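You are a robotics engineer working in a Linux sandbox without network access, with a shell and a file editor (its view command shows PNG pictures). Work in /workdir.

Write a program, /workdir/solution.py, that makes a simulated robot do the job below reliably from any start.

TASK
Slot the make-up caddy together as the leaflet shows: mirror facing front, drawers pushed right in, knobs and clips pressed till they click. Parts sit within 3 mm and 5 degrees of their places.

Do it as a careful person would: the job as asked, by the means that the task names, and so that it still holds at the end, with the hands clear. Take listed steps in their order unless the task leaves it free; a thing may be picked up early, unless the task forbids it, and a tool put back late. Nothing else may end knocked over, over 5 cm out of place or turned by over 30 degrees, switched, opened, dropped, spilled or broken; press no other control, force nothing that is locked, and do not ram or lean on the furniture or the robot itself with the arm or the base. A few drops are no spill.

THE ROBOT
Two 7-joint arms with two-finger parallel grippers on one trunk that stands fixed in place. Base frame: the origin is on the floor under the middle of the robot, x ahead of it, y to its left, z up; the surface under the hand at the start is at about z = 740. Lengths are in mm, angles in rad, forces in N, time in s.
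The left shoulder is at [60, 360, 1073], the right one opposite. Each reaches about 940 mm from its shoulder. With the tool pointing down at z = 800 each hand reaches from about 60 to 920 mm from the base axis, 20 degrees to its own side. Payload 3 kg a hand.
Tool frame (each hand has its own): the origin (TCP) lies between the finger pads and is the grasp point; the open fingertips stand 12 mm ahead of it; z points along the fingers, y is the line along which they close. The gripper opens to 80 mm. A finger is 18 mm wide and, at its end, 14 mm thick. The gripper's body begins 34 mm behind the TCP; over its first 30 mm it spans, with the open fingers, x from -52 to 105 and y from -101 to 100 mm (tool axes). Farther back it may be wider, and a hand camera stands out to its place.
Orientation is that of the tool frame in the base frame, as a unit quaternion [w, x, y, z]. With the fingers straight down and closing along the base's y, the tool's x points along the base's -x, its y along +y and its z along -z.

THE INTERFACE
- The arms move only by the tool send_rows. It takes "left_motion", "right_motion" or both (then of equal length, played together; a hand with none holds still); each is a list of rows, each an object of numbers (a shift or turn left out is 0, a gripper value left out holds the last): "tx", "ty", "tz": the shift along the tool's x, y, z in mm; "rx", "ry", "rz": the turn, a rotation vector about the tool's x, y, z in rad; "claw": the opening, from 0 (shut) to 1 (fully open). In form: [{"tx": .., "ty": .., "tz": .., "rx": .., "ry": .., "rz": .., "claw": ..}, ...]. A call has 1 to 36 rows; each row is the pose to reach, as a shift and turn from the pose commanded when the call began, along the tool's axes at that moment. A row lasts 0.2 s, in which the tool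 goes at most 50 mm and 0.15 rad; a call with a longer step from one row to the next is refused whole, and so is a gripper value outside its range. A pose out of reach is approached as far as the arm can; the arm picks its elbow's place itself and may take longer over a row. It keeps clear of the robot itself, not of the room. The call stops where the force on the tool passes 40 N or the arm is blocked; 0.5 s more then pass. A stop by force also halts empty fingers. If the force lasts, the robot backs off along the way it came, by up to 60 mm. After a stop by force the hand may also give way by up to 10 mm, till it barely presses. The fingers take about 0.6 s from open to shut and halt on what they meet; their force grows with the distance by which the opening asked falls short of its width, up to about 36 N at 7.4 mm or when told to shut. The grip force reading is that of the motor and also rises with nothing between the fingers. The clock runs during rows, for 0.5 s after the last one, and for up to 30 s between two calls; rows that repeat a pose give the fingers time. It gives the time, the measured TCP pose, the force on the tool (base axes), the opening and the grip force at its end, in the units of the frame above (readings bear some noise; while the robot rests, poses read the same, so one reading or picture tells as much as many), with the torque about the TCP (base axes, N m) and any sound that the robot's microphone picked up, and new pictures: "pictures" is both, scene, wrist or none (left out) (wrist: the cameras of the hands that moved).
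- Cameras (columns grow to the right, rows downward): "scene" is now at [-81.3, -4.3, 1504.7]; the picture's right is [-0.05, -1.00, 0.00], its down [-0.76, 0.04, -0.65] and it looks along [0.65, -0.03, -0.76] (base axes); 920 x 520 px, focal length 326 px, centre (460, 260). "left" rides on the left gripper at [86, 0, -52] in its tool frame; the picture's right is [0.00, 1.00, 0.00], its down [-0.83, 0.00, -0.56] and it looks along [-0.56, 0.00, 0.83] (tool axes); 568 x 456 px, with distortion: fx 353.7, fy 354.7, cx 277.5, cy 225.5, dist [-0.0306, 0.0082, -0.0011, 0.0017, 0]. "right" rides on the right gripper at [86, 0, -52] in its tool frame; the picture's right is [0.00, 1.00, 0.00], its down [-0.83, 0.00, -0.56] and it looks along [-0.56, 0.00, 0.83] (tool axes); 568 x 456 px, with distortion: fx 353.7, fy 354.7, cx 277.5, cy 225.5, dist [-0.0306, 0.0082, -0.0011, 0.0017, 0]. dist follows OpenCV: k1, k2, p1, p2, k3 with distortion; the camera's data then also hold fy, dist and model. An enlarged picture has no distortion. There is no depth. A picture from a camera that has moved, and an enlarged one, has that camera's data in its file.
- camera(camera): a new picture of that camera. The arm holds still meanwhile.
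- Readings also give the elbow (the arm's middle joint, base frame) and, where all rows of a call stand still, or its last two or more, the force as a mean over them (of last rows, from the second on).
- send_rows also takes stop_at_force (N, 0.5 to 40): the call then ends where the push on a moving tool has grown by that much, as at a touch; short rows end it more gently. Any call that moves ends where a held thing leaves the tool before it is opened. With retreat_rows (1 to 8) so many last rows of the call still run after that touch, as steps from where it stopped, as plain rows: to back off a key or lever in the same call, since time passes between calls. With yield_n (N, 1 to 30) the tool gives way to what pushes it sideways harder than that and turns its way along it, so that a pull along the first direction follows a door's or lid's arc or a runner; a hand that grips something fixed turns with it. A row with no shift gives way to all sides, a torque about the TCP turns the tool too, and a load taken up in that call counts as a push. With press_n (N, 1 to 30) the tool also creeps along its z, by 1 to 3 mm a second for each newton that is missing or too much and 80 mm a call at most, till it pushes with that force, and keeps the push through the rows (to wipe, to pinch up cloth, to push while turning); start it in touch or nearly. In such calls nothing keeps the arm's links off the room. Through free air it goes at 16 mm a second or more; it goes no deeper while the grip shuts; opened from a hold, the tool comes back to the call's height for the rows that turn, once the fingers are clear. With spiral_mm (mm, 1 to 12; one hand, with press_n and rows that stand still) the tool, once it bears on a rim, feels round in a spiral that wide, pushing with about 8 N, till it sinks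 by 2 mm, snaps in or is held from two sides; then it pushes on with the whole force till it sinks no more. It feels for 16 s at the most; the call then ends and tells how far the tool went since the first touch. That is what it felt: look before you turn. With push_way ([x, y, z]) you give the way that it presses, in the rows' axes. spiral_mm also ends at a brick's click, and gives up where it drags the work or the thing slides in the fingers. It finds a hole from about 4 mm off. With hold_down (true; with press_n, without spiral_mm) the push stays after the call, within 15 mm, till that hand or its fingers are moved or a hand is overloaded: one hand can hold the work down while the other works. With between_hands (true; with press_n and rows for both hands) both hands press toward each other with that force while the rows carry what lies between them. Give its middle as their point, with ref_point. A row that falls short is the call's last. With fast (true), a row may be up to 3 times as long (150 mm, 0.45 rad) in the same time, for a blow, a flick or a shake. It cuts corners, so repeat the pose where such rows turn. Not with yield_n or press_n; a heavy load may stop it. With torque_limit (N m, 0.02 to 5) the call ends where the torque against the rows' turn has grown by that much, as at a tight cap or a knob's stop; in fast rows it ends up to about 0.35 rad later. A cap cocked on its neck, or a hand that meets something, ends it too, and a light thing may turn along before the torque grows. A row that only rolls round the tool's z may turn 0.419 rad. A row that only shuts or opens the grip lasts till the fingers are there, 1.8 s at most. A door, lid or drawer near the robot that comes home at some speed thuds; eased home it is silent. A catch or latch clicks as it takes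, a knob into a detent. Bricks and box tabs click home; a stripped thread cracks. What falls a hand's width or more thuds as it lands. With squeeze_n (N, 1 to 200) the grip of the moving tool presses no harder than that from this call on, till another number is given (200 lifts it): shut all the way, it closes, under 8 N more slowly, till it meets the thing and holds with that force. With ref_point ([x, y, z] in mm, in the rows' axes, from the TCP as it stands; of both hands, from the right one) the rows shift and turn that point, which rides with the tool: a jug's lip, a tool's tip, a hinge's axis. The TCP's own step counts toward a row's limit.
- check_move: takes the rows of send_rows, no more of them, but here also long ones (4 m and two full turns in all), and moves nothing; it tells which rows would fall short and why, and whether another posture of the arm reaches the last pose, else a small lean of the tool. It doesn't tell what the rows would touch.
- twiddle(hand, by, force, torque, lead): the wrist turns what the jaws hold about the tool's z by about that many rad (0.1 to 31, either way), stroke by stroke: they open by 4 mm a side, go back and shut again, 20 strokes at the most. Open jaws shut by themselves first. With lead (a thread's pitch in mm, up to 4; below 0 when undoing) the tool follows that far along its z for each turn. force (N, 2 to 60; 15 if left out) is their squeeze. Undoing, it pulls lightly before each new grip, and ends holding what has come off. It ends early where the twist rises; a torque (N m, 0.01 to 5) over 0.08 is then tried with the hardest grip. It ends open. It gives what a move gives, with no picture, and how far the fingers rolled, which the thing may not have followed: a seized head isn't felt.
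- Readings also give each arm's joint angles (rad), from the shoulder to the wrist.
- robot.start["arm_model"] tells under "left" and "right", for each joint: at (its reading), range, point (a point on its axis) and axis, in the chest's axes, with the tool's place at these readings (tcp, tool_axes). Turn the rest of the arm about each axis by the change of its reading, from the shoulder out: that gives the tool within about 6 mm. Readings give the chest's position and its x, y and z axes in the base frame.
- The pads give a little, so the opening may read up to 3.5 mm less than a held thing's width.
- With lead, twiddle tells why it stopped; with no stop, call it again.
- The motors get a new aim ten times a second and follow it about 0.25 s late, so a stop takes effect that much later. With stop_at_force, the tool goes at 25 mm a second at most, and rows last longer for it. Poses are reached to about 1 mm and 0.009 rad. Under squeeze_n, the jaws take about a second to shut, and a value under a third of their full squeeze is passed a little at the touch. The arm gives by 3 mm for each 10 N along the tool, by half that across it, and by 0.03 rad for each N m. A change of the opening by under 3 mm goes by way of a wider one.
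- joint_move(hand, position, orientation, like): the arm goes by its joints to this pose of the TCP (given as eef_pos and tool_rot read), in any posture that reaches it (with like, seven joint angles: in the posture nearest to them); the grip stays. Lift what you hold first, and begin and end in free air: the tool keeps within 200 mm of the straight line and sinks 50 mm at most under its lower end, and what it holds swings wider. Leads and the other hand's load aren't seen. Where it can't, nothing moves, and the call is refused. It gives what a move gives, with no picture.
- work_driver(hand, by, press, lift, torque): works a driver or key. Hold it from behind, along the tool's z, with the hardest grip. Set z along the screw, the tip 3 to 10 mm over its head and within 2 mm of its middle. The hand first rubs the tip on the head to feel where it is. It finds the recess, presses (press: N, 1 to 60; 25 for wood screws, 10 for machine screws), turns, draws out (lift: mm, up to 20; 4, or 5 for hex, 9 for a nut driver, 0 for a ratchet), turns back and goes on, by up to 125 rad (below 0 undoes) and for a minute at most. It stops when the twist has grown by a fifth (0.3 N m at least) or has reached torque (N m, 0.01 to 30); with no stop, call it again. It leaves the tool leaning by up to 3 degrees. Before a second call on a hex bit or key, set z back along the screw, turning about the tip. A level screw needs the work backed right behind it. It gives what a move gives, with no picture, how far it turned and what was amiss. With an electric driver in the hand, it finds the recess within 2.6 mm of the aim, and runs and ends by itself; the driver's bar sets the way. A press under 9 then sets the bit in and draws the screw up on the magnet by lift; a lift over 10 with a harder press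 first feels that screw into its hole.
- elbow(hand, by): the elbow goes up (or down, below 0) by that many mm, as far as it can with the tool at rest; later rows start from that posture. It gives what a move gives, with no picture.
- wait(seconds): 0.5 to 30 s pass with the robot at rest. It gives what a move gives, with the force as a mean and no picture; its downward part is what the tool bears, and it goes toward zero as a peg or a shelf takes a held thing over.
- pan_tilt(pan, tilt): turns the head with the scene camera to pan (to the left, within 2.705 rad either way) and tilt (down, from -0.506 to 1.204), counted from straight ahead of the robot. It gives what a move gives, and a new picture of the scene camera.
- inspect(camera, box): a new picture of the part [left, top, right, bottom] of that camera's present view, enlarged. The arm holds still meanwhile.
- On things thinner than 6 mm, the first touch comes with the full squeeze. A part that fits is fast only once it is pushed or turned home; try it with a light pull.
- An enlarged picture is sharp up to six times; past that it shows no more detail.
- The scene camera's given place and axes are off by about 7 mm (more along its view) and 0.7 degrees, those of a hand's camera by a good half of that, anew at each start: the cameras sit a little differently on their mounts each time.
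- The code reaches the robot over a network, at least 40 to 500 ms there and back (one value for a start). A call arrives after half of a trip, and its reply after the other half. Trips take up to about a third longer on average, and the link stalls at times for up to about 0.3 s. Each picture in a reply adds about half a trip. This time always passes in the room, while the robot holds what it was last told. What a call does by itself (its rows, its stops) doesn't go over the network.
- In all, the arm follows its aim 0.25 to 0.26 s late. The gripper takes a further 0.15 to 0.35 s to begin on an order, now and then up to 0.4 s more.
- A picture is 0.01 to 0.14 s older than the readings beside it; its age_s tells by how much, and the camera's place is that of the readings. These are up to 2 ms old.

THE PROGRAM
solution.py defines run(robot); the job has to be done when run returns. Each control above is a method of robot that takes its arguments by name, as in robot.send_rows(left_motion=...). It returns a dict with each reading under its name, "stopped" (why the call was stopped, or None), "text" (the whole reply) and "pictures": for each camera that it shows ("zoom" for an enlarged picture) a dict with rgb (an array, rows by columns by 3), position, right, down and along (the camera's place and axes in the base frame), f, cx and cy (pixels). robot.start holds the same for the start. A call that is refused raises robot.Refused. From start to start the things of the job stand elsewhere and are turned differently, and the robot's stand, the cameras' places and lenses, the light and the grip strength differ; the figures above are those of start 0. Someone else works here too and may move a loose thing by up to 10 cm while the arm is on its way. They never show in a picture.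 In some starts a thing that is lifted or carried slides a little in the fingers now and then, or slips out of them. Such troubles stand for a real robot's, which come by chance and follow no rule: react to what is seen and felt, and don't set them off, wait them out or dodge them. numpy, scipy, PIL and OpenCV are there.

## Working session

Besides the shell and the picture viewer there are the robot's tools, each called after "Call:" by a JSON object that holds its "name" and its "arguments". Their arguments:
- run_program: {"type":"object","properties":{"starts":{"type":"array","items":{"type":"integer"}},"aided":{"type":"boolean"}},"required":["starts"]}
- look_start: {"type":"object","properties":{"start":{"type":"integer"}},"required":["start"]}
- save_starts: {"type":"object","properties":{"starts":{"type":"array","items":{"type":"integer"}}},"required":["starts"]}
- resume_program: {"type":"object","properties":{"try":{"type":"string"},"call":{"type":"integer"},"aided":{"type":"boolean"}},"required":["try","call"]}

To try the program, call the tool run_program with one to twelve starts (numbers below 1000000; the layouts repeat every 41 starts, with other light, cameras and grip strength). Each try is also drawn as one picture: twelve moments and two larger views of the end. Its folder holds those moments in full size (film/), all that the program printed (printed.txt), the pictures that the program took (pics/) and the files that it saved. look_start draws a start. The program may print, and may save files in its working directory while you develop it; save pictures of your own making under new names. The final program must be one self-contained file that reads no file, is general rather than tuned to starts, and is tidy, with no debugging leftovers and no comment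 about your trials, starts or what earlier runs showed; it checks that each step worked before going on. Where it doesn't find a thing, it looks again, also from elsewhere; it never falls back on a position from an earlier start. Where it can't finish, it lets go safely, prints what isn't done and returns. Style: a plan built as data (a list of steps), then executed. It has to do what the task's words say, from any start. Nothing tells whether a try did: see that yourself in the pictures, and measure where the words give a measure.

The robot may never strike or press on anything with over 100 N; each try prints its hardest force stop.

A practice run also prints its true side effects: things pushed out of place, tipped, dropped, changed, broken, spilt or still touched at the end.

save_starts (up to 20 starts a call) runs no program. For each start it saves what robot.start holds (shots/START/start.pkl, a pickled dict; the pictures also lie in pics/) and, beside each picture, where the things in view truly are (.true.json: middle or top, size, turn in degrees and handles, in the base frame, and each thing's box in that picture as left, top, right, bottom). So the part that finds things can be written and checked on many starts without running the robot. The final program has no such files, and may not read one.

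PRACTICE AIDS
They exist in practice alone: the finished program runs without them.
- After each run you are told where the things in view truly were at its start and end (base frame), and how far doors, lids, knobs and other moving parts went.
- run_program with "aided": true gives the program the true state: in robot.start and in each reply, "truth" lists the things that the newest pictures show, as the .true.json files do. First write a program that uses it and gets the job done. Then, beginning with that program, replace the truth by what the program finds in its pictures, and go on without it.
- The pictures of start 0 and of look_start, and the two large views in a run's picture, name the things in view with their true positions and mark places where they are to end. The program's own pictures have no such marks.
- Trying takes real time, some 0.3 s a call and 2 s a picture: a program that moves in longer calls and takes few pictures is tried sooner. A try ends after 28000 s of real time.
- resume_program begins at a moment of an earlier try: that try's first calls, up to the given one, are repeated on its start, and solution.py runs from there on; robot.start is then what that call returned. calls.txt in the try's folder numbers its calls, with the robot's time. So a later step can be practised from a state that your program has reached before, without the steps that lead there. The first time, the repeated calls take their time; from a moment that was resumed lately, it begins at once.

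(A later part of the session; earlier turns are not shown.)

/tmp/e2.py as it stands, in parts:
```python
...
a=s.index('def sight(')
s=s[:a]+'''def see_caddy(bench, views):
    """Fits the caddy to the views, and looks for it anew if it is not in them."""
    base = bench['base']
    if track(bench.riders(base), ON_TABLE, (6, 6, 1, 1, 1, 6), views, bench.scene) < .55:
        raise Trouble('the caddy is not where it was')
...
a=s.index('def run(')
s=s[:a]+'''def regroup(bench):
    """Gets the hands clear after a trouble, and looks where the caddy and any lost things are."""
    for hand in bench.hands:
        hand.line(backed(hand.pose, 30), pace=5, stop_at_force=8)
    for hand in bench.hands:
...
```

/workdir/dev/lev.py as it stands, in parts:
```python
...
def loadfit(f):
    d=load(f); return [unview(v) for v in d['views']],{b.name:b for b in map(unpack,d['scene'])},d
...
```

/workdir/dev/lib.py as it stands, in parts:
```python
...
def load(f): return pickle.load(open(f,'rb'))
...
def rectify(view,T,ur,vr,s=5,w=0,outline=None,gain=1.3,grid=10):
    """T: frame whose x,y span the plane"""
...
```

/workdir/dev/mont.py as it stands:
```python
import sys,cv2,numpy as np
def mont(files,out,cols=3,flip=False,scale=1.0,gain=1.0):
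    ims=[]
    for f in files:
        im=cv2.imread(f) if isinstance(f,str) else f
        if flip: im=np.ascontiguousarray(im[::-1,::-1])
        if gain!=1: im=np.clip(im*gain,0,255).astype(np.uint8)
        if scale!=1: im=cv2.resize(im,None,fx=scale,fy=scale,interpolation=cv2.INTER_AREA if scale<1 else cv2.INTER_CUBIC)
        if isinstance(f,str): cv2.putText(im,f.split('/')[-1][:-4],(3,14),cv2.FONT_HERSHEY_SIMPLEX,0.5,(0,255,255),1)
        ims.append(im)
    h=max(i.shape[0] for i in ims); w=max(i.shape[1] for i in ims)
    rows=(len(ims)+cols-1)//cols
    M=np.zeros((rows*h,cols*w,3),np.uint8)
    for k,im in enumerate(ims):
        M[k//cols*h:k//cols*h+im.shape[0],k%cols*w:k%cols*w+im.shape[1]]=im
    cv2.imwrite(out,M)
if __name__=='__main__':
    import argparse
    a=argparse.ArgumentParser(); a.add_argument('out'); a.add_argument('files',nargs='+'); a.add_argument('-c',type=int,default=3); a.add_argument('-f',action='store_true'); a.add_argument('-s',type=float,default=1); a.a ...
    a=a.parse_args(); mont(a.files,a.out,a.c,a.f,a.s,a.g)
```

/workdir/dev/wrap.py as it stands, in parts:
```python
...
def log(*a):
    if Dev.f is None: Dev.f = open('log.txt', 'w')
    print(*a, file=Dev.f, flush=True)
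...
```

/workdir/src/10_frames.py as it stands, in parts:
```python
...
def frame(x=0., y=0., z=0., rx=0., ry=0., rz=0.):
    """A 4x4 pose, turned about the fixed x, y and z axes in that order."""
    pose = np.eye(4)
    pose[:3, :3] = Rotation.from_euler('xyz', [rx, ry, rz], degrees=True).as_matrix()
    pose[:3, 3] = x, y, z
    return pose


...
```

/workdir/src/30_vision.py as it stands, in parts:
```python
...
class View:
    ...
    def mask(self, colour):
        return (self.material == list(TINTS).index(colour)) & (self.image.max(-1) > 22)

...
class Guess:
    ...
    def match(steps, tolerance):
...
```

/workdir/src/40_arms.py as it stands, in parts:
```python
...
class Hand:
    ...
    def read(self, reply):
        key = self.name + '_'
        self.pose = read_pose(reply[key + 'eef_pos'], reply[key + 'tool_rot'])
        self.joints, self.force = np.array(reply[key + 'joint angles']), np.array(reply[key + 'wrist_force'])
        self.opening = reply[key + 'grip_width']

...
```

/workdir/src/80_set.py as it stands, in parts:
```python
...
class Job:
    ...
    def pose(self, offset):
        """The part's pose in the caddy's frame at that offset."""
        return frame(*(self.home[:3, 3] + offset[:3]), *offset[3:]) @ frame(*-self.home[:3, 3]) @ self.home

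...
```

```bash
cd /workdir; for s in 6 1 11; do echo "--- $s";  sed -n "/== step 22 /,/^end clock/p" runs/022_start$s/log.txt | grep -v "joint n1" | sed "s/ T \[[^]]*\]//; s/{'stop_at_force': \([0-9.]*\)}/<\1>/; s/  */ /g; s/send_ //; s/stops so far.*//" | cut -c1-150 | head -42; grep "^base\|^cup" runs/022_start$s/log.txt; done
```

```text
--- 6
== step 22 cup calls 816 clock 1628 real 1955
 grasp 0.1s -1.5 left cup [ -7. 0. 100.5] z [ 0.57 0. -0.82] x [ 0.82 -0. 0.57] turn 180 lean 0
 grasp 0.1s -1.5 left cup [ -7. 0. 100.5] z [ 0.57 0. -0.82] x [ 0.82 -0. 0.57] turn 180 lean 0
#818 1641.5 l n13 [-126.6 -0. 188.1] -> [569.8 380.3 896.6] F [ 0.1 0.8 -0.7] w 79.8 
#819 1642.8 l n1 [0 0 0] 0.625 -> [569.8 380.3 896.7] F [-0.2 -0.7 -0.2] w 49.8 
 f199 0.1s | cup [-2.51 -1.27 -0.29 -0.51 0.58 0.59] sup 0.72 n 128
#821 1644.7 l n4 [ 1.2 0.7 49.5] -> [546.8 363.9 856.2] F [-0.7 0.2 -1. ] w 49.8 
#822 1646.7 l n7 [-0. 0. 22.] <8> -> [535. 357.4 839.7] F [-0.2 -0.5 -0.9] w 49.8 
#823 1648.4 l n1 [0 0 0] 0.0 -> [534.9 357.4 839.7] F [-0.3 -0.4 0.1] w 37.9 
#824 1650.9 l n9 [ 15.9 -0. -23. ] <12> -> [535.6 356. 867.9] F [-0.5 0.7 -0.7] w 37.9 
#826 1658.3 l n12 [ 121.3 -0.7 -174.1] -> [ 535.7 355.1 1080.6] F [0.2 0.9 0.7] w 37.9 
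#828 1663.5 l n4 [-27.1 0.1 39. ] -> [ 395.7 -28.6 1033. ] F [ 0.5 0.2 -0.8] w 37.9 
 f200 2.9s track base [-0.14 0.68 -0.38 0.18 0.01 0.25] sup 0.73
 f201 0.6s track cup [ 0.24 0.26 -0.9 -0.36 0.69 -0.22] sup 0.73
 sight: mates off [ 0. -0. 0.] in hand [ 0.47 0.32 -1.12 -0.44 0.74 -0.23]
#832 1676.9 l n20 [-48. -0. 72.] <6> -> [397.4 -28.9 945.8] F [-0.4 -0.4 -0.1] w 37.9 
 f202 3.1s track base [-0.09 -0.06 0.38 0.03 0.01 -0.1 ] sup 0.76
 f203 0.5s track cup [-0.57 -0.35 0.5 1.03 -0.24 0.3 ] sup 0.77
 sight: mates off [-0. 0. 0.] in hand [ 0.61 0. -1.16 0.82 0.23 0.08]
#835 1682.7 l n2 [ 0.1 0.4 -0.3] -> [397.6 -28.5 946.9] F [-0.7 -0.6 -0.6] w 37.9 
#836 1683.8 l n2 [0. 0. 0.4] -> [397.5 -28.7 946.8] F [-0.1 -0.1 -0.5] w 37.9 
#837 1684.8 l n2 [ 0.1 -0.1 0.4] -> [398.6 -28.5 945.6] F [-0.1 0. -0.6] w 37.9 
#838 1685.9 l n2 [-0. 0. -0.4] -> [398.6 -28.6 945.6] F [-0.1 0. -1. ] w 37.9 
#839 1693.8 l n36 [-37.5 -0.8 57.6] <5> -> [399.8 -28.4 877.7] F [-0.4 0.7 -0.1] w 37.9 
#840 1697.4 l n15 [-15. -0.4 23. ] <5> -> [400.6 -28.5 851.7] F [ 0.2 -0.1 -0.5] w 37.9 STOP stopped in row 15 (left hand): force 
#841 1698.4 l n2 [0. 0. 0.] -> [400.6 -28.5 851.7] F [-0.2 -0.5 1.1] w 37.9 
#842 1700.0 l n1 [0 0 0] 0.625 -> [400.6 -28.5 851.7] F [ 0.5 -0.3 0.9] w 50.5 
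#843 1701.8 l n6 [ 0. 0. -25.] -> [385.6 -28. 872.2] F [ 0.1 -0.2 0.6] w 50.5 
#844 1703.3 l n4 [ 0. 0. -45.] -> [360.7 -27.9 908.3] F [-0.4 0.2 0.1] w 50.5 
#845 1704.5 l n1 [0 0 0] 1.0 -> [360.8 -27.9 908.3] F [ 0.8 0.8 -0.7] w 79.6 
 f204 3.3s track base [ 0.93 0.04 0.01 -0.02 -0.2 -0.23] sup 0.60
 f205 0.4s track cup [-1.05 0.19 -0.99 0.26 0.15 -0.22] sup 0.70
 PLACED cup [-1.06 -0.66 -0.55 0. 0.04 -0.23] [1.34 0.24]
#848 1710.3 l n3 [ 20.3 0.4 -29.4] -> [360.8 -27.9 943. ] F [0. 0.1 0. ] w 79.6 
end clock 1716 real 2039 calls 850
base None [489.17 -50.08 751.58   0.37   0.03   0.13]
cup base [-82.06  22.84  -0.55   0.     0.04  -0.23]
--- 1
== step 22 cup calls 635 clock 1166 real 1404
 grasp 0.2s -1.5 left cup [ -7. 0. 100.5] z [ 0.57 0. -0.82] x [ 0.82 -0. 0.57] turn 0 lean 0
 grasp 0.2s -1.5 left cup [ -7. 0. 100.5] z [ 0.57 0. -0.82] x [ 0.82 -0. 0.57] turn 0 lean 0
#637 1175.2 l n1 [0 0 0] 0.625 -> [643. 286.1 896.8] F [ 0.8 0.2 -0.4] w 49.9 
 f168 0.1s | cup [-1.65 -2.19 0.33 -0.95 -0.61 0.44] sup 0.92 n 128
#639 1176.8 l n4 [ 1. -2.3 47.8] -> [623.5 306.6 858.2] F [0.4 0. 0.3] w 49.9 
#640 1178.8 l n7 [ 0. 0. 22.] <8> -> [615.2 315.8 840.8] F [-0.4 -0.3 1. ] w 49.9 
#641 1180.5 l n1 [0 0 0] 0.0 -> [615.2 315.8 840.8] F [-0.7 0.6 -0.6] w 37.0 
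#642 1182.7 l n8 [ 15.6 0.4 -23.3] <12> -> [615.8 315.2 868.3] F [ 0.1 -0.1 -0.8] w 37.0 
#644 1188.1 l n12 [ 117.6 3.4 -175.9] -> [ 615.7 314.7 1079.9] F [ 0.9 0.6 -0.4] w 37.0 
#646 1191.8 l n4 [-27.8 0. 39.5] -> [ 394.4 -25.4 1031.5] F [ 0.5 0.5 -0.9] w 37.0 
 f169 2.8s track base [-0.32 -0.03 0.05 0.17 -0.04 -0.26] sup 0.61
 f170 0.7s track cup [ 0.37 0.12 -0.72 0.4 1.24 0.08] sup 0.69
 sight: mates off [0. 0. 0.] in hand [ 0.2 0.19 -0.76 0.22 1.34 0. ]
#650 1204.3 l n20 [-47.6 -0.1 71.4] <6> -> [397. -25.7 946.3] F [-0.6 0. -0.6] w 37.0 
 f171 2.8s track base [ 0.05 0.15 0.17 0.08 -0.03 -0.09] sup 0.59
 f172 0.0s track cup [-0.37 -0.17 0.36 0.67 -0.12 0.57] sup 0.79
 sight: mates off [-0. 0. -0.] in hand [ 0.06 0.09 -0.67 1.06 0.69 0.65]
#653 1208.7 l n2 [ 0.2 -0. -0.2] -> [397.1 -25.6 946.1] F [ 0.4 0. -1.6] w 37.0 
#654 1216.5 l n36 [-37.1 -1.5 58.1] <5> -> [399.5 -25.5 877.6] F [-0.2 -0.4 -0.4] w 37.0 
#655 1220.1 l n15 [-14.8 -0.6 23.3] <5> -> [401. -25.7 852.7] F [-1. 0.1 0.5] w 37.0 STOP stopped in row 15 (left hand): force stopped in row 15 (left
#656 1221.1 l n2 [-0. -0. 0.] -> [401. -25.7 852.7] F [ 0.4 -0.5 0. ] w 37.0 
#657 1222.8 l n1 [0 0 0] 0.625 -> [401. -25.7 852.8] F [0.3 0.3 0.1] w 50.4 
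#658 1224.5 l n6 [ 0. 0. -25.] -> [386.5 -25. 873.2] F [0.4 0. 0.5] w 50.4 
#659 1225.9 l n4 [ 0. 0. -45.] -> [360.7 -23.5 909.6] F [-0.2 0.5 -0.6] w 50.4 
#660 1227.1 l n1 [0 0 0] 1.0 -> [360.6 -23.4 909.7] F [-0.2 0. 0.4] w 79.9 
 f173 3.5s track base [ 0.01 -0.23 -0.59 0.04 -0.04 0.05] sup 0.55
TROUBLE the caddy is not where it was
#663 1233.0 l n7 [ -1.1 -0.2 -29.9] <8> -> [344.1 -22.8 934.5] F [0.4 0.7 0.3] w 79.9 
#664 1235.1 r n8 [ 0. -0.2 -30. ] <8> -> [ 440.1 -210.9 1002.2] F [ 0.6 -0.1 0.3] w 79.7 
 f174 3.7s track base [ 0.61 0.09 -0.13 -0.11 -0.02 -0.09] sup 0.59
== step 22 cup calls 668 clock 1244 real 1469
 f175 6.0s track base [ 0.39 -0.06 -0.05 -0.03 -0.01 -0.21] sup 0.56
 f176 0.6s track cup [-0.52 -0.31 0.52 -0.35 0.01 -0.25] sup 0.75
 PLACED cup [-0.13 -1.18 2.02 -0.36 0.05 -0.21] [2.2 0.42]
end clock 1261 real 1485 calls 675
base None [488.89 -50.77 750.69   0.21  -0.27  -1.82]
cup base [-81.13  22.32   2.02  -0.36   0.05  -0.21]
--- 11
== step 22 cup calls 676 clock 1262 real 1440
 grasp 0.2s -2.1 left cup [ -7. 0. 100.5] z [ 0.57 0. -0.82] x [ 0.82 -0. 0.57] turn 0 lean 0
 grasp 0.2s -2.1 left cup [ -7. 0. 100.5] z [ 0.57 0. -0.82] x [ 0.82 -0. 0.57] turn 0 lean 0
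#678 1269.6 l n1 [0 0 0] 0.625 -> [472.1 300.9 897.6] F [-0.9 -0.1 0. ] w 49.6 
 f172 0.2s | cup [-0.93 -0.53 -0.25 0.09 0.38 0.48] sup 0.74 n 128
#680 1271.4 l n4 [-0.1 -0.6 48.4] -> [447.1 313.1 856.9] F [ 0.5 -0.6 0.7] w 49.6 
#681 1273.4 l n7 [-0. -0. 22.] <8> -> [435.2 319.5 839.1] F [-0.1 0.1 0.2] w 49.6 
#682 1275.1 l n1 [0 0 0] 0.0 -> [435.2 319.3 839.1] F [ 0.5 -0.2 -0.7] w 37.6 
#683 1277.2 l n8 [ 16. 0.5 -23. ] <12> -> [436.7 319.3 868.2] F [ 0.6 -0.4 -1. ] w 37.6 
#685 1283.5 l n12 [ 121.1 3.8 -174.6] -> [ 437.1 319.6 1081.4] F [0. 0. 0.5] w 37.6 
#687 1287.5 l n4 [-27.8 -0. 39.7] -> [ 392. -26.6 1032.1] F [-0.9 0.6 -0.5] w 37.6 
 f173 3.0s track base [ 0.38 0.16 0.04 0.02 -0.14 -0.23] sup 0.73
 f174 0.6s track cup [-0.03 0.26 -1.74 -0.16 0.65 -0.33] sup 0.75
 sight: mates off [0. 0. 0.] in hand [-0.17 0.28 -1.93 -0.3 0.63 -0.41]
#691 1300.6 l n20 [-47. -0.7 73.1] <6> -> [397.4 -25.6 943.8] F [ 0.3 -0.6 -0.2] w 37.6 
 f175 4.2s track base [-0.01 -0.23 -0.04 0.01 -0.1 0.07] sup 0.74
 f176 1.0s track cup [-0.33 -0.08 0.4 0.11 -0.14 -0.09] sup 0.78
 sight: mates off [0. 0. 0.] in hand [-0.61 0.15 -2.11 -0.07 0.06 -0.43]
#694 1307.7 l n2 [-0. 0.6 0.2] -> [397. -26.5 944.5] F [ 0.4 -0.9 -0.6] w 37.6 
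#695 1309.7 l n36 [-37.7 0.3 57.7] <5> -> [398. -27. 934.2] F [-0.2 -0.1 -0.6] w 37.6 STOP stopped in row 7 (left hand): force stopped in row 7 (left 
#696 1317.5 l n36 [-39.1 0.4 56.3] <5> -> [398. -25.3 868. ] F [ 0. -0.2 -1.1] w 37.6 
#697 1320.1 l n10 [-10. 0.1 14.5] <5> -> [398.4 -26.4 851.1] F [-0.3 -0.1 3.7] w 37.6 
#698 1321.2 l n3 [ 1.7 -0.6 -2.5] -> [397.1 -25.4 852. ] F [1.2 0.4 0.1] w 37.6 
#699 1322.4 l n1 [0 0 0] 0.625 -> [397.3 -25.1 852. ] F [ 0. -0.5 0.4] w 49.5 
#700 1324.2 l n6 [ 0. -0. -25.] -> [382.6 -24.7 872.3] F [ 0.1 0.5 -0.3] w 49.5 
#701 1325.6 l n4 [ 0. -0. -45.] -> [355.8 -24.3 910.3] F [ 0.2 -0.1 -0.2] w 49.5 
#702 1326.7 l n1 [0 0 0] 1.0 -> [355.9 -24.5 910.3] F [ 0.7 -0.4 0. ] w 79.3 
 f177 7.7s track base [ 0.42 0.14 -0.07 -0.16 -0.02 -0.13] sup 0.70
 f178 1.7s track cup [ 0.06 -0.05 -1.91 -0.37 0.26 0.16] sup 0.70
 PLACED cup [-3.83 -0.82 0.55 -0.92 0.45 0.13] [3.48 1.03]
 f179 6.2s track base [ 0.09 -0.17 -0.05 -0.07 -0. 0. ] sup 0.72
 f180 0.7s track cup [-0.06 0.05 0.11 0.02 -0.01 -0.04] sup 0.69
 PLACED cup [-3.88 -0.75 0.66 -0.9 0.44 0.09] [3.56 1. ]
 f181 3.9s track base [ 0.03 -0.07 -0. -0.03 -0. 0. ] sup 0.72
 f182 0.6s track cup [ 0.33 0.03 0.26 0.09 0.08 -0.03] sup 0.73
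 PLACED cup [-3.62 -0.64 0.92 -0.8 0.52 0.06] [3.3 0.96]
TROUBLE the cup does not sit right
#709 1344.5 l n7 [ 0.1 0.2 -29.9] <8> -> [341.5 -25.2 934.2] F [-0.6 0.1 0.6] w 79.3 
#710 1346.7 r n8 [ 0.1 -0.1 -30. ] <8> -> [ 434.9 -199.5 1002.7] F [-0.5 0.7 0. ] w 80.0 
 f183 2.0s track base [ 0.84 0.62 0.61 -0.1 0.03 0.18] sup 0.72
== step 22 cup calls 714 clock 1356 real 1542
#715 1359.9 l n3 [ 0.4 0.2 -33.7] -> [574.4 -21.4 988.8] F [ 0.1 0.4 -0.6] w 79.3 
base None [487.6  -50.28 750.7   -0.45  -0.38  -0.37]
cup base [-84.33  24.11   1.64  -0.05   0.42   0.1 ]
```

View /workdir/runs/022_start1/film.png

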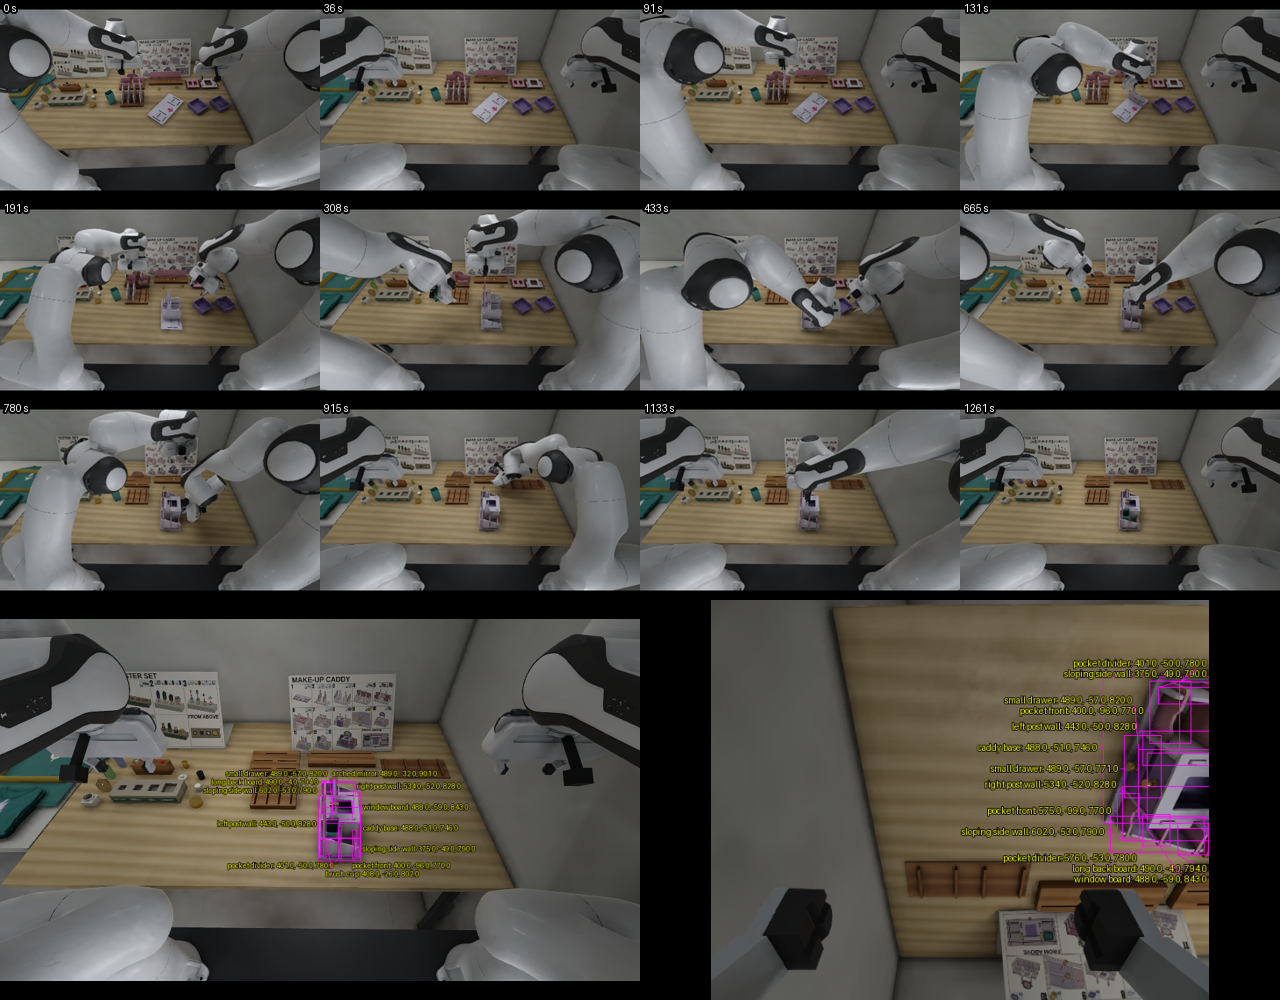

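```bash
cd /workdir; python -c "
import json
t=json.load(open('shots/0/pics/000_scene.true.json')); t=t['things'] if isinstance(t,dict) else t
for x in t: print(x)
"; ls runs/022_start1/film; cat runs/022_start1/printed.txt | tail -30
```

```text
{'name': 'caddy base', 'centre': [478.0, -66.0, 746.0], 'size': [252.0, 128.0, 12.0], 'yaw': -143.0, 'tilt': 0, 'foot_top_z': [740.0, 752.0], 'box': [433, 245, 525, 325]}
{'name': 'sloping side wall', 'centre': [578.0, 238.0, 792.0], 'size': [5.0, 116.0, 92.0], 'yaw': -90.0, 'tilt': 0, 'foot_top_z': [746.0, 838.0], 'box': [368, 225, 377, 272]}
{'name': 'left post wall', 'centre': [578.0, 151.0, 830.0], 'size': [10.0, 116.0, 168.0], 'yaw': -90.0, 'tilt': 0, 'foot_top_z': [746.0, 914.0], 'box': [393, 210, 404, 270]}
{'name': 'sloping side wall', 'centre': [578.0, 196.0, 792.0], 'size': [5.0, 116.0, 92.0], 'yaw': -90.0, 'tilt': 0, 'foot_top_z': [746.0, 838.0], 'box': [383, 224, 391, 271]}
{'name': 'right post wall', 'centre': [578.0, 115.0, 830.0], 'size': [10.0, 116.0, 168.0], 'yaw': -90.0, 'tilt': 0, 'foot_top_z': [746.0, 914.0], 'box': [408, 209, 417, 270]}
{'name': 'pocket front', 'centre': [701.0, 240.0, 772.0], 'size': [72.0, 5.0, 52.0], 'yaw': 90.0, 'tilt': 0, 'foot_top_z': [746.0, 797.0], 'box': [365, 219, 389, 229]}
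{'name': 'pocket divider', 'centre': [746.0, 240.0, 782.0], 'size': [72.0, 5.0, 72.0], 'yaw': 90.0, 'tilt': 0, 'foot_top_z': [746.0, 818.0], 'box': [365, 205, 391, 219]}
{'name': 'pocket front', 'centre': [701.0, 144.0, 772.0], 'size': [72.0, 5.0, 52.0], 'yaw': -90.0, 'tilt': 0, 'foot_top_z': [746.0, 797.0], 'box': [397, 218, 419, 228]}
{'name': 'pocket divider', 'centre': [746.0, 144.0, 782.0], 'size': [72.0, 5.0, 72.0], 'yaw': -90.0, 'tilt': 0, 'foot_top_z': [746.0, 818.0], 'box': [395, 204, 419, 218]}
{'name': 'arched mirror', 'centre': [790.0, 192.0, 783.0], 'size': [112.0, 6.0, 74.0], 'yaw': -90.0, 'tilt': 0, 'foot_top_z': [746.0, 820.0], 'box': [378, 195, 411, 210]}
{'name': 'long back board', 'centre': [793.0, -75.0, 788.0], 'size': [247.0, 5.0, 84.0], 'yaw': -90.0, 'tilt': 0, 'foot_top_z': [746.0, 830.0], 'box': [436, 188, 510, 208]}
{'name': 'drawer shelf', 'centre': [726.0, -290.0, 758.0], 'size': [91.0, 95.0, 5.0], 'yaw': -90.0, 'tilt': 0, 'foot_top_z': [756.0, 761.0], 'box': [522, 207, 555, 228]}
{'name': 'window board', 'centre': [724.0, -427.0, 758.0], 'size': [120.0, 102.0, 5.0], 'yaw': -90.0, 'tilt': 0, 'foot_top_z': [756.0, 761.0], 'box': [560, 205, 601, 227]}
{'name': 'small drawer', 'centre': [583.0, -301.0, 759.0], 'size': [90.0, 37.0, 100.0], 'yaw': -99.0, 'tilt': 90, 'foot_top_z': [740.0, 777.0], 'box': [534, 232, 569, 266]}
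{'name': 'small drawer', 'centre': [555.0, -442.0, 759.0], 'size': [90.0, 37.0, 100.0], 'yaw': -67.0, 'tilt': 90, 'foot_top_z': [740.0, 777.0], 'box': [575, 233, 625, 273]}
{'name': 'brush cup', 'centre': [702.0, 384.0, 790.0], 'size': [48.0, 38.0, 100.0], 'yaw': 4.0, 'tilt': 0, 'foot_top_z': [740.0, 840.0], 'box': [319, 206, 342, 239]}
00_0s.png
01_36s.png
02_91s.png
03_131s.png
04_191s.png
05_308s.png
06_433s.png
07_665s.png
08_780s.png
09_915s.png
10_1133s.png
11_1261s.png
right post wall: 0.9 mm and 0.4 degrees from its place
left post wall: 0.8 mm and 0.1 degrees from its place
right side wall: 1.1 mm and 0.4 degrees from its place
left side wall: 0.6 mm and 0.2 degrees from its place
back board: 0.5 mm and 0.3 degrees from its place
right pocket front: 0.6 mm and 0.4 degrees from its place
left pocket front: 1.2 mm and 0.2 degrees from its place
right divider: 0.3 mm and 0.4 degrees from its place
left divider: 0.4 mm and 0.4 degrees from its place
shelf: 1.0 mm and 0.2 degrees from its place
window board: 1.5 mm and 0.2 degrees from its place
lower drawer: 0.5 mm and 0.2 degrees from its place
upper drawer: 1.7 mm and 1.7 degrees from its place
lower knob: 2.0 mm and 0.2 degrees from its place
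upper knob: 0.5 mm and 0.3 degrees from its place
mirror: 1.3 mm and 0.2 degrees from its place
right clip: 1.1 mm and 0.4 degrees from its place
left clip: 2.0 mm and 0.2 degrees from its place
cup: the caddy is not where it was.
cup: 2.2 mm and 0.4 degrees from its place
The caddy is assembled.
```

```bash
cd /workdir; grep -h "| .* knob\|| .* clip" runs/022_start{3,5,7,9,6}/log.txt | cut -c1-200 | head -30; cat > dev/t13.py <<'E'
exec(open('/workdir/dev/lev.py').read().split("if __name__")[0])
import re
ims=[]
for s in (3,5,7,9,6,11):
    for l in open(f'runs/022_start{s}/log.txt'):
        m=re.match(r'  (f\d+) \S+ \| (\w+ (knob|clip))',l)
        if m:
            views,sc,d=loadfit(f'runs/022_start{s}/{m[1]}.pkl'); v=views[0]
            im=np.clip(v.rgb[...,::-1]*1.2,0,255).astype(np.uint8); k=im.copy(); k[~v.mask('brass')]//=4
            ims.append(cv2.resize(np.hstack([im[::-1,::-1],k[::-1,::-1]]),None,fx=.4,fy=.4,interpolation=cv2.INTER_AREA))
mont(ims,'pics/a.png',4)
E
python dev/t13.py
```

```text
  f031 0.1s | left clip [ 2.56 -0.51 -1.08  0.95  2.56 -0.46] sup 1.00 n 42
  f131 0.2s | lower knob [-0.21 -0.28  0.09 -0.85 -0.44 -0.39] sup 0.88 n 94
  f138 0.1s | upper knob [ 0.81  0.43  0.78 -0.03 -0.01  0.84] sup 0.60 n 85
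  f120 0.4s | lower knob [ 1.34 -0.18 -0.04  0.13 -0.6  -0.58] sup 0.88 n 93
  f127 0.2s | upper knob [ 0.44  0.16  0.19  0.22 -0.81 -0.46] sup 0.85 n 93
  f033 0.1s | lower knob [-2.11  0.47 -0.3   0.04  1.33  1.47] sup 0.70 n 94
  f134 0.2s | lower knob [ 1.91 -0.18 -0.23  0.04 -0.8  -0.2 ] sup 0.90 n 86
  f033 0.3s | left clip [ 2.95  0.23 -2.26  2.23 -0.83 -1.39] sup 0.91 n 57
  f035 0.2s | lower knob [-0.23  1.25  0.1   0.77  0.85 -3.32] sup 0.85 n 110
  f051 0.2s | lower knob [-0.66  0.93 -0.04 -0.59  0.38 -0.02] sup 0.59 n 103
  f141 0.1s | lower knob [-1.46  0.83  0.22 -0.53 -0.24 -0.31] sup 0.90 n 94
  f044 0.1s | left clip [-1.08  0.68 -0.67  0.07 -0.77  0.47] sup 0.97 n 32
  f134 0.3s | lower knob [-1.4   0.2   0.14 -0.56 -0.11 -0.47] sup 0.89 n 93
  f141 0.3s | upper knob [-1.9   0.04 -0.51 -0.16  0.8   0.01] sup 0.78 n 40
  f156 0.1s | right clip [-1.78  0.66 -0.71  3.24  1.96  3.96] sup 0.85 n 48
  f190 0.2s | left clip [-1.47  0.5  -1.3   1.77  0.5   0.37] sup 0.98 n 48
  f192 0.2s | left clip [-0.06  0.32 -1.78 -0.25  0.24  0.09] sup 0.96 n 48
```

View /workdir/pics/a.png

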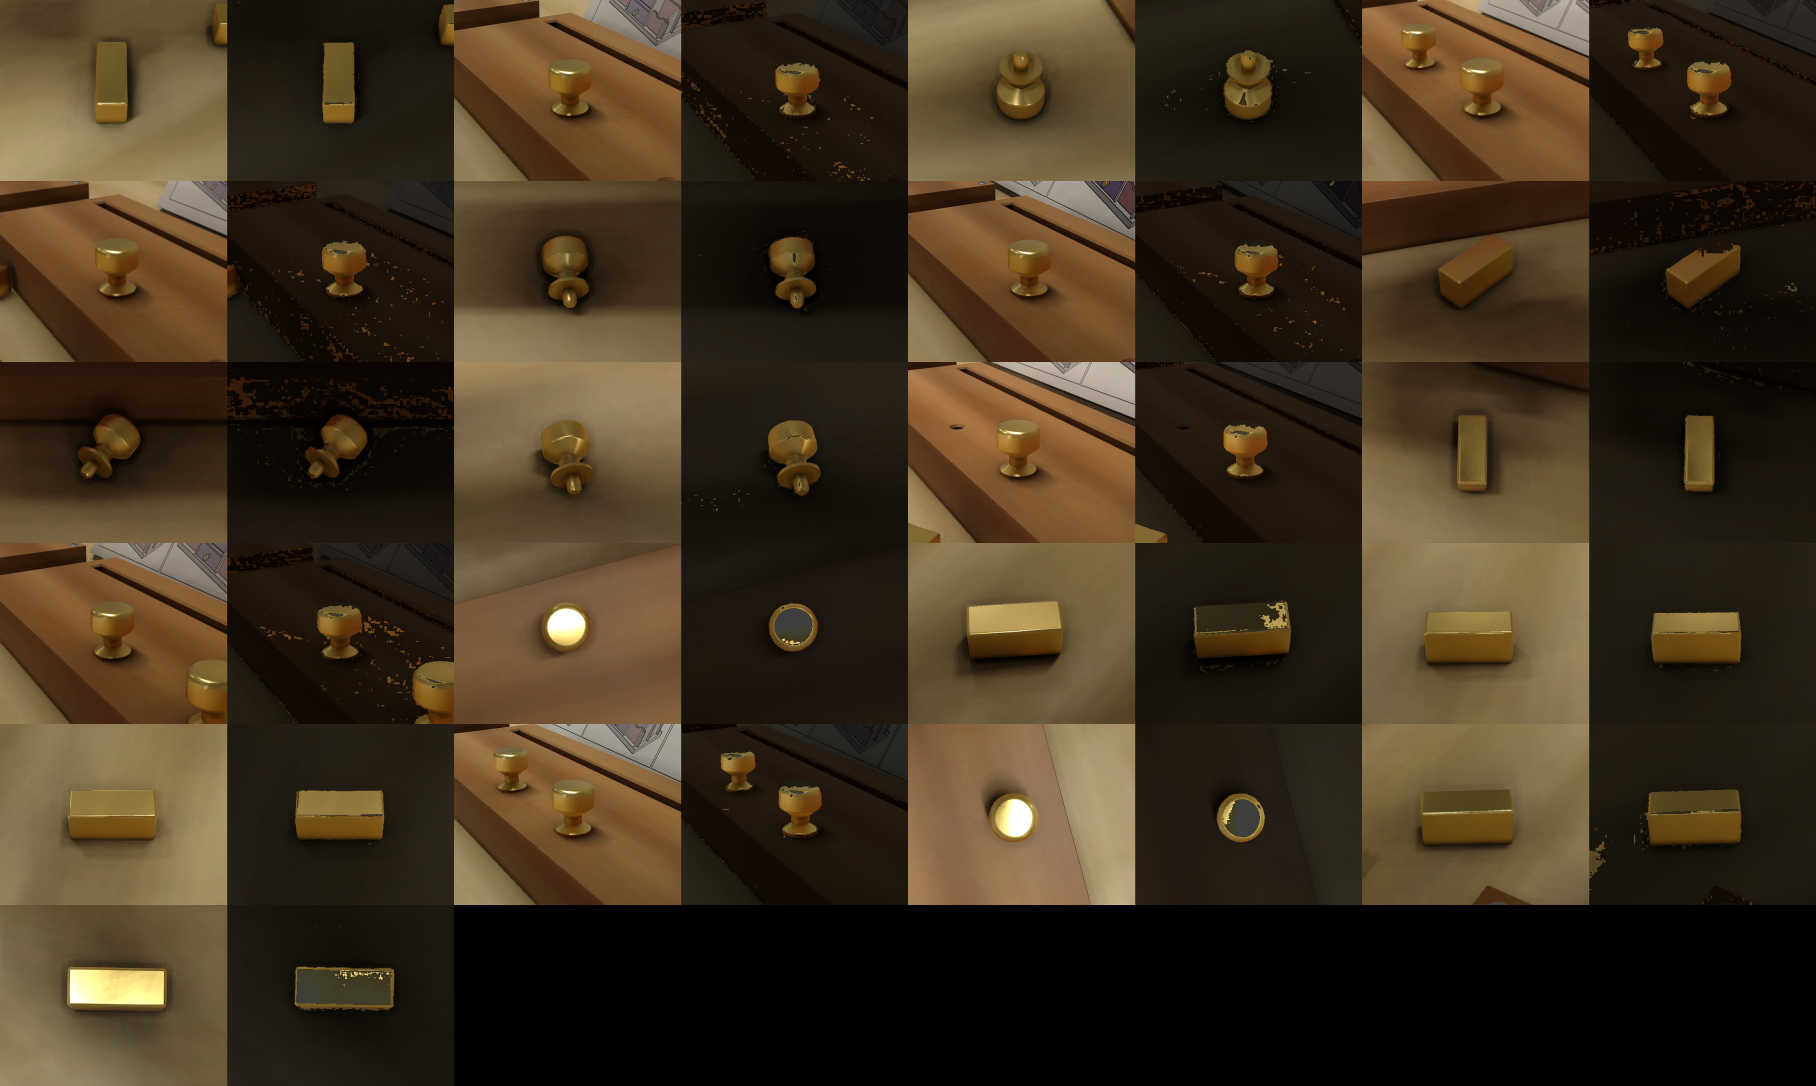

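```bash
cd /workdir; grep -h "track lower knob\|track cup\|track upper drawer\|| cup" runs/022_start{1,6,11}/log.txt | cut -c1-100; cat > dev/t13.py <<'E'
exec(open('/workdir/dev/lev.py').read().split("if __name__")[0])
import re
ims=[]
for s in (1,6,11):
    f=[re.match(r'  (f\d+)',l)[1] for l in open(f'runs/022_start{s}/log.txt') if 'track upper drawer' in l][-1]
    views,sc,d=loadfit(f'runs/022_start{s}/{f}.pkl')
    for v in views:
        for n in ('lower drawer','upper drawer'):
            ims.append(rectify(v,sc[n].pose@frame(y=-50,rx=90),(-15,15),(5,32),s=12,grid=5))
mont(ims,'pics/a.png',4)
E
python dev/t13.py; python dev/mont.py pics/b.png runs/022_start11/f172.jpg runs/022_start11/f174.jpg runs/022_start11/f177.jpg -c 1
```

```text
  f125 0.4s track upper drawer [-0.22  0.5   0.36 -0.22  0.31  0.26] sup 0.97
  f127 0.1s track upper drawer [ 0.78  0.08 -1.1   0.06  0.03 -0.08] sup 0.92
  f129 0.2s track upper drawer [ 0.13 -0.06 -0.2   0.3   0.16  0.14] sup 0.88
  f131 0.3s track upper drawer [ 0.34  0.17 -0.07  0.8   0.93  0.58] sup 0.84
  f134 0.7s track lower knob [ 0.5   0.11  0.05 -0.    2.26 -0.01] sup 0.75
  f136 0.0s track lower knob [ 0.69  0.11 -0.86 -0.04  0.15  0.01] sup 0.82
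  f138 0.9s track lower knob [-0.78 -0.5  -0.77 -0.11  0.01  0.19] sup 0.78
  f168 0.1s | cup [-1.65 -2.19  0.33 -0.95 -0.61  0.44] sup 0.92 n 128
  f170 0.7s track cup [ 0.37  0.12 -0.72  0.4   1.24  0.08] sup 0.69
  f172 0.0s track cup [-0.37 -0.17  0.36  0.67 -0.12  0.57] sup 0.79
  f176 0.6s track cup [-0.52 -0.31  0.52 -0.35  0.01 -0.25] sup 0.75
  f127 0.2s track upper drawer [ 0.6  -0.08 -1.36  0.23  0.06  0.27] sup 0.87
  f129 0.3s track upper drawer [-0.06 -0.16 -0.12  0.12 -0.12 -0.01] sup 0.88
  f131 0.3s track upper drawer [-0.02 -0.79 -0.68  3.12 -0.25  0.  ] sup 0.85
  f133 2.2s track upper drawer [-0.32  1.84  0.38 -1.8  -0.13 -0.22] sup 0.70
  f136 1.3s track lower knob [-0.1  -0.01 -0.   -0.2   0.11  0.14] sup 0.63
  f138 2.2s track lower knob [ 0.7   0.04 -0.64 -0.13  0.19  0.09] sup 0.71
  f140 0.0s track lower knob [-0.79 -0.17 -0.4   0.16 -0.   -0.02] sup 0.79
  f199 0.1s | cup [-2.51 -1.27 -0.29 -0.51  0.58  0.59] sup 0.72 n 128
  f201 0.6s track cup [ 0.24  0.26 -0.9  -0.36  0.69 -0.22] sup 0.73
  f203 0.5s track cup [-0.57 -0.35  0.5   1.03 -0.24  0.3 ] sup 0.77
  f205 0.4s track cup [-1.05  0.19 -0.99  0.26  0.15 -0.22] sup 0.70
  f091 0.2s | cup [-0.98 -1.27 -0.79 -1.56  0.13 -1.45] sup 0.77 n 143
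  f129 0.1s track upper drawer [ 1.04  0.24 -0.37 -0.09  0.28  0.17] sup 0.87
  f131 0.1s track upper drawer [ 0.29  0.27 -0.11 -0.01 -0.05 -0.04] sup 0.93
  f133 1.4s track upper drawer [ 0.01  0.36 -1.75  0.84  0.03 -0.03] sup 0.80
  f135 1.2s track upper drawer [-0.12  0.69 -1.4  -0.86 -1.03 -0.24] sup 0.78
  f138 0.9s track lower knob [-0.41 -0.04  0.8   0.22  1.39 -0.15] sup 0.69
  f140 0.4s track lower knob [ 0.77  0.05 -0.26  0.13  1.29 -0.1 ] sup 0.79
  f142 0.1s track lower knob [ 0.62 -0.57 -0.86  0.26  0.01  0.24] sup 0.84
  f172 0.2s | cup [-0.93 -0.53 -0.25  0.09  0.38  0.48] sup 0.74 n 128
  f174 0.6s track cup [-0.03  0.26 -1.74 -0.16  0.65 -0.33] sup 0.75
  f176 1.0s track cup [-0.33 -0.08  0.4   0.11 -0.14 -0.09] sup 0.78
  f178 1.7s track cup [ 0.06 -0.05 -1.91 -0.37  0.26  0.16] sup 0.70
  f180 0.7s track cup [-0.06  0.05  0.11  0.02 -0.01 -0.04] sup 0.69
  f182 0.6s track cup [ 0.33  0.03  0.26  0.09  0.08 -0.03] sup 0.73
  f185 0.0s track cup [ 0.25  0.36  0.79  0.4  -0.08 -0.09] sup 0.82
  f187 0.1s track cup [0.06 0.16 0.07 0.23 0.01 0.06] sup 0.83
  f189 0.1s track cup [0.01 0.12 0.14 0.16 0.02 0.02] sup 0.84
  f192 0.0s track cup [-0.23 -0.18 -0.82 -0.11 -0.   -0.06] sup 0.84
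  f194 0.1s track cup [-0.04 -0.15  0.   -0.1  -0.02  0.05] sup 0.84
  f196 0.1s track cup [-0.   -0.04  0.01 -0.01  0.   -0.02] sup 0.84
  f199 0.0s track cup [ 0.17  0.32  0.42 -0.01 -0.06  0.01] sup 0.83
  f201 0.0s track cup [-0.01 -0.03  0.14  0.11  0.04  0.03] sup 0.84
  f203 0.0s track cup [-0.01  0.04 -0.04  0.07 -0.01  0.05] sup 0.84
```

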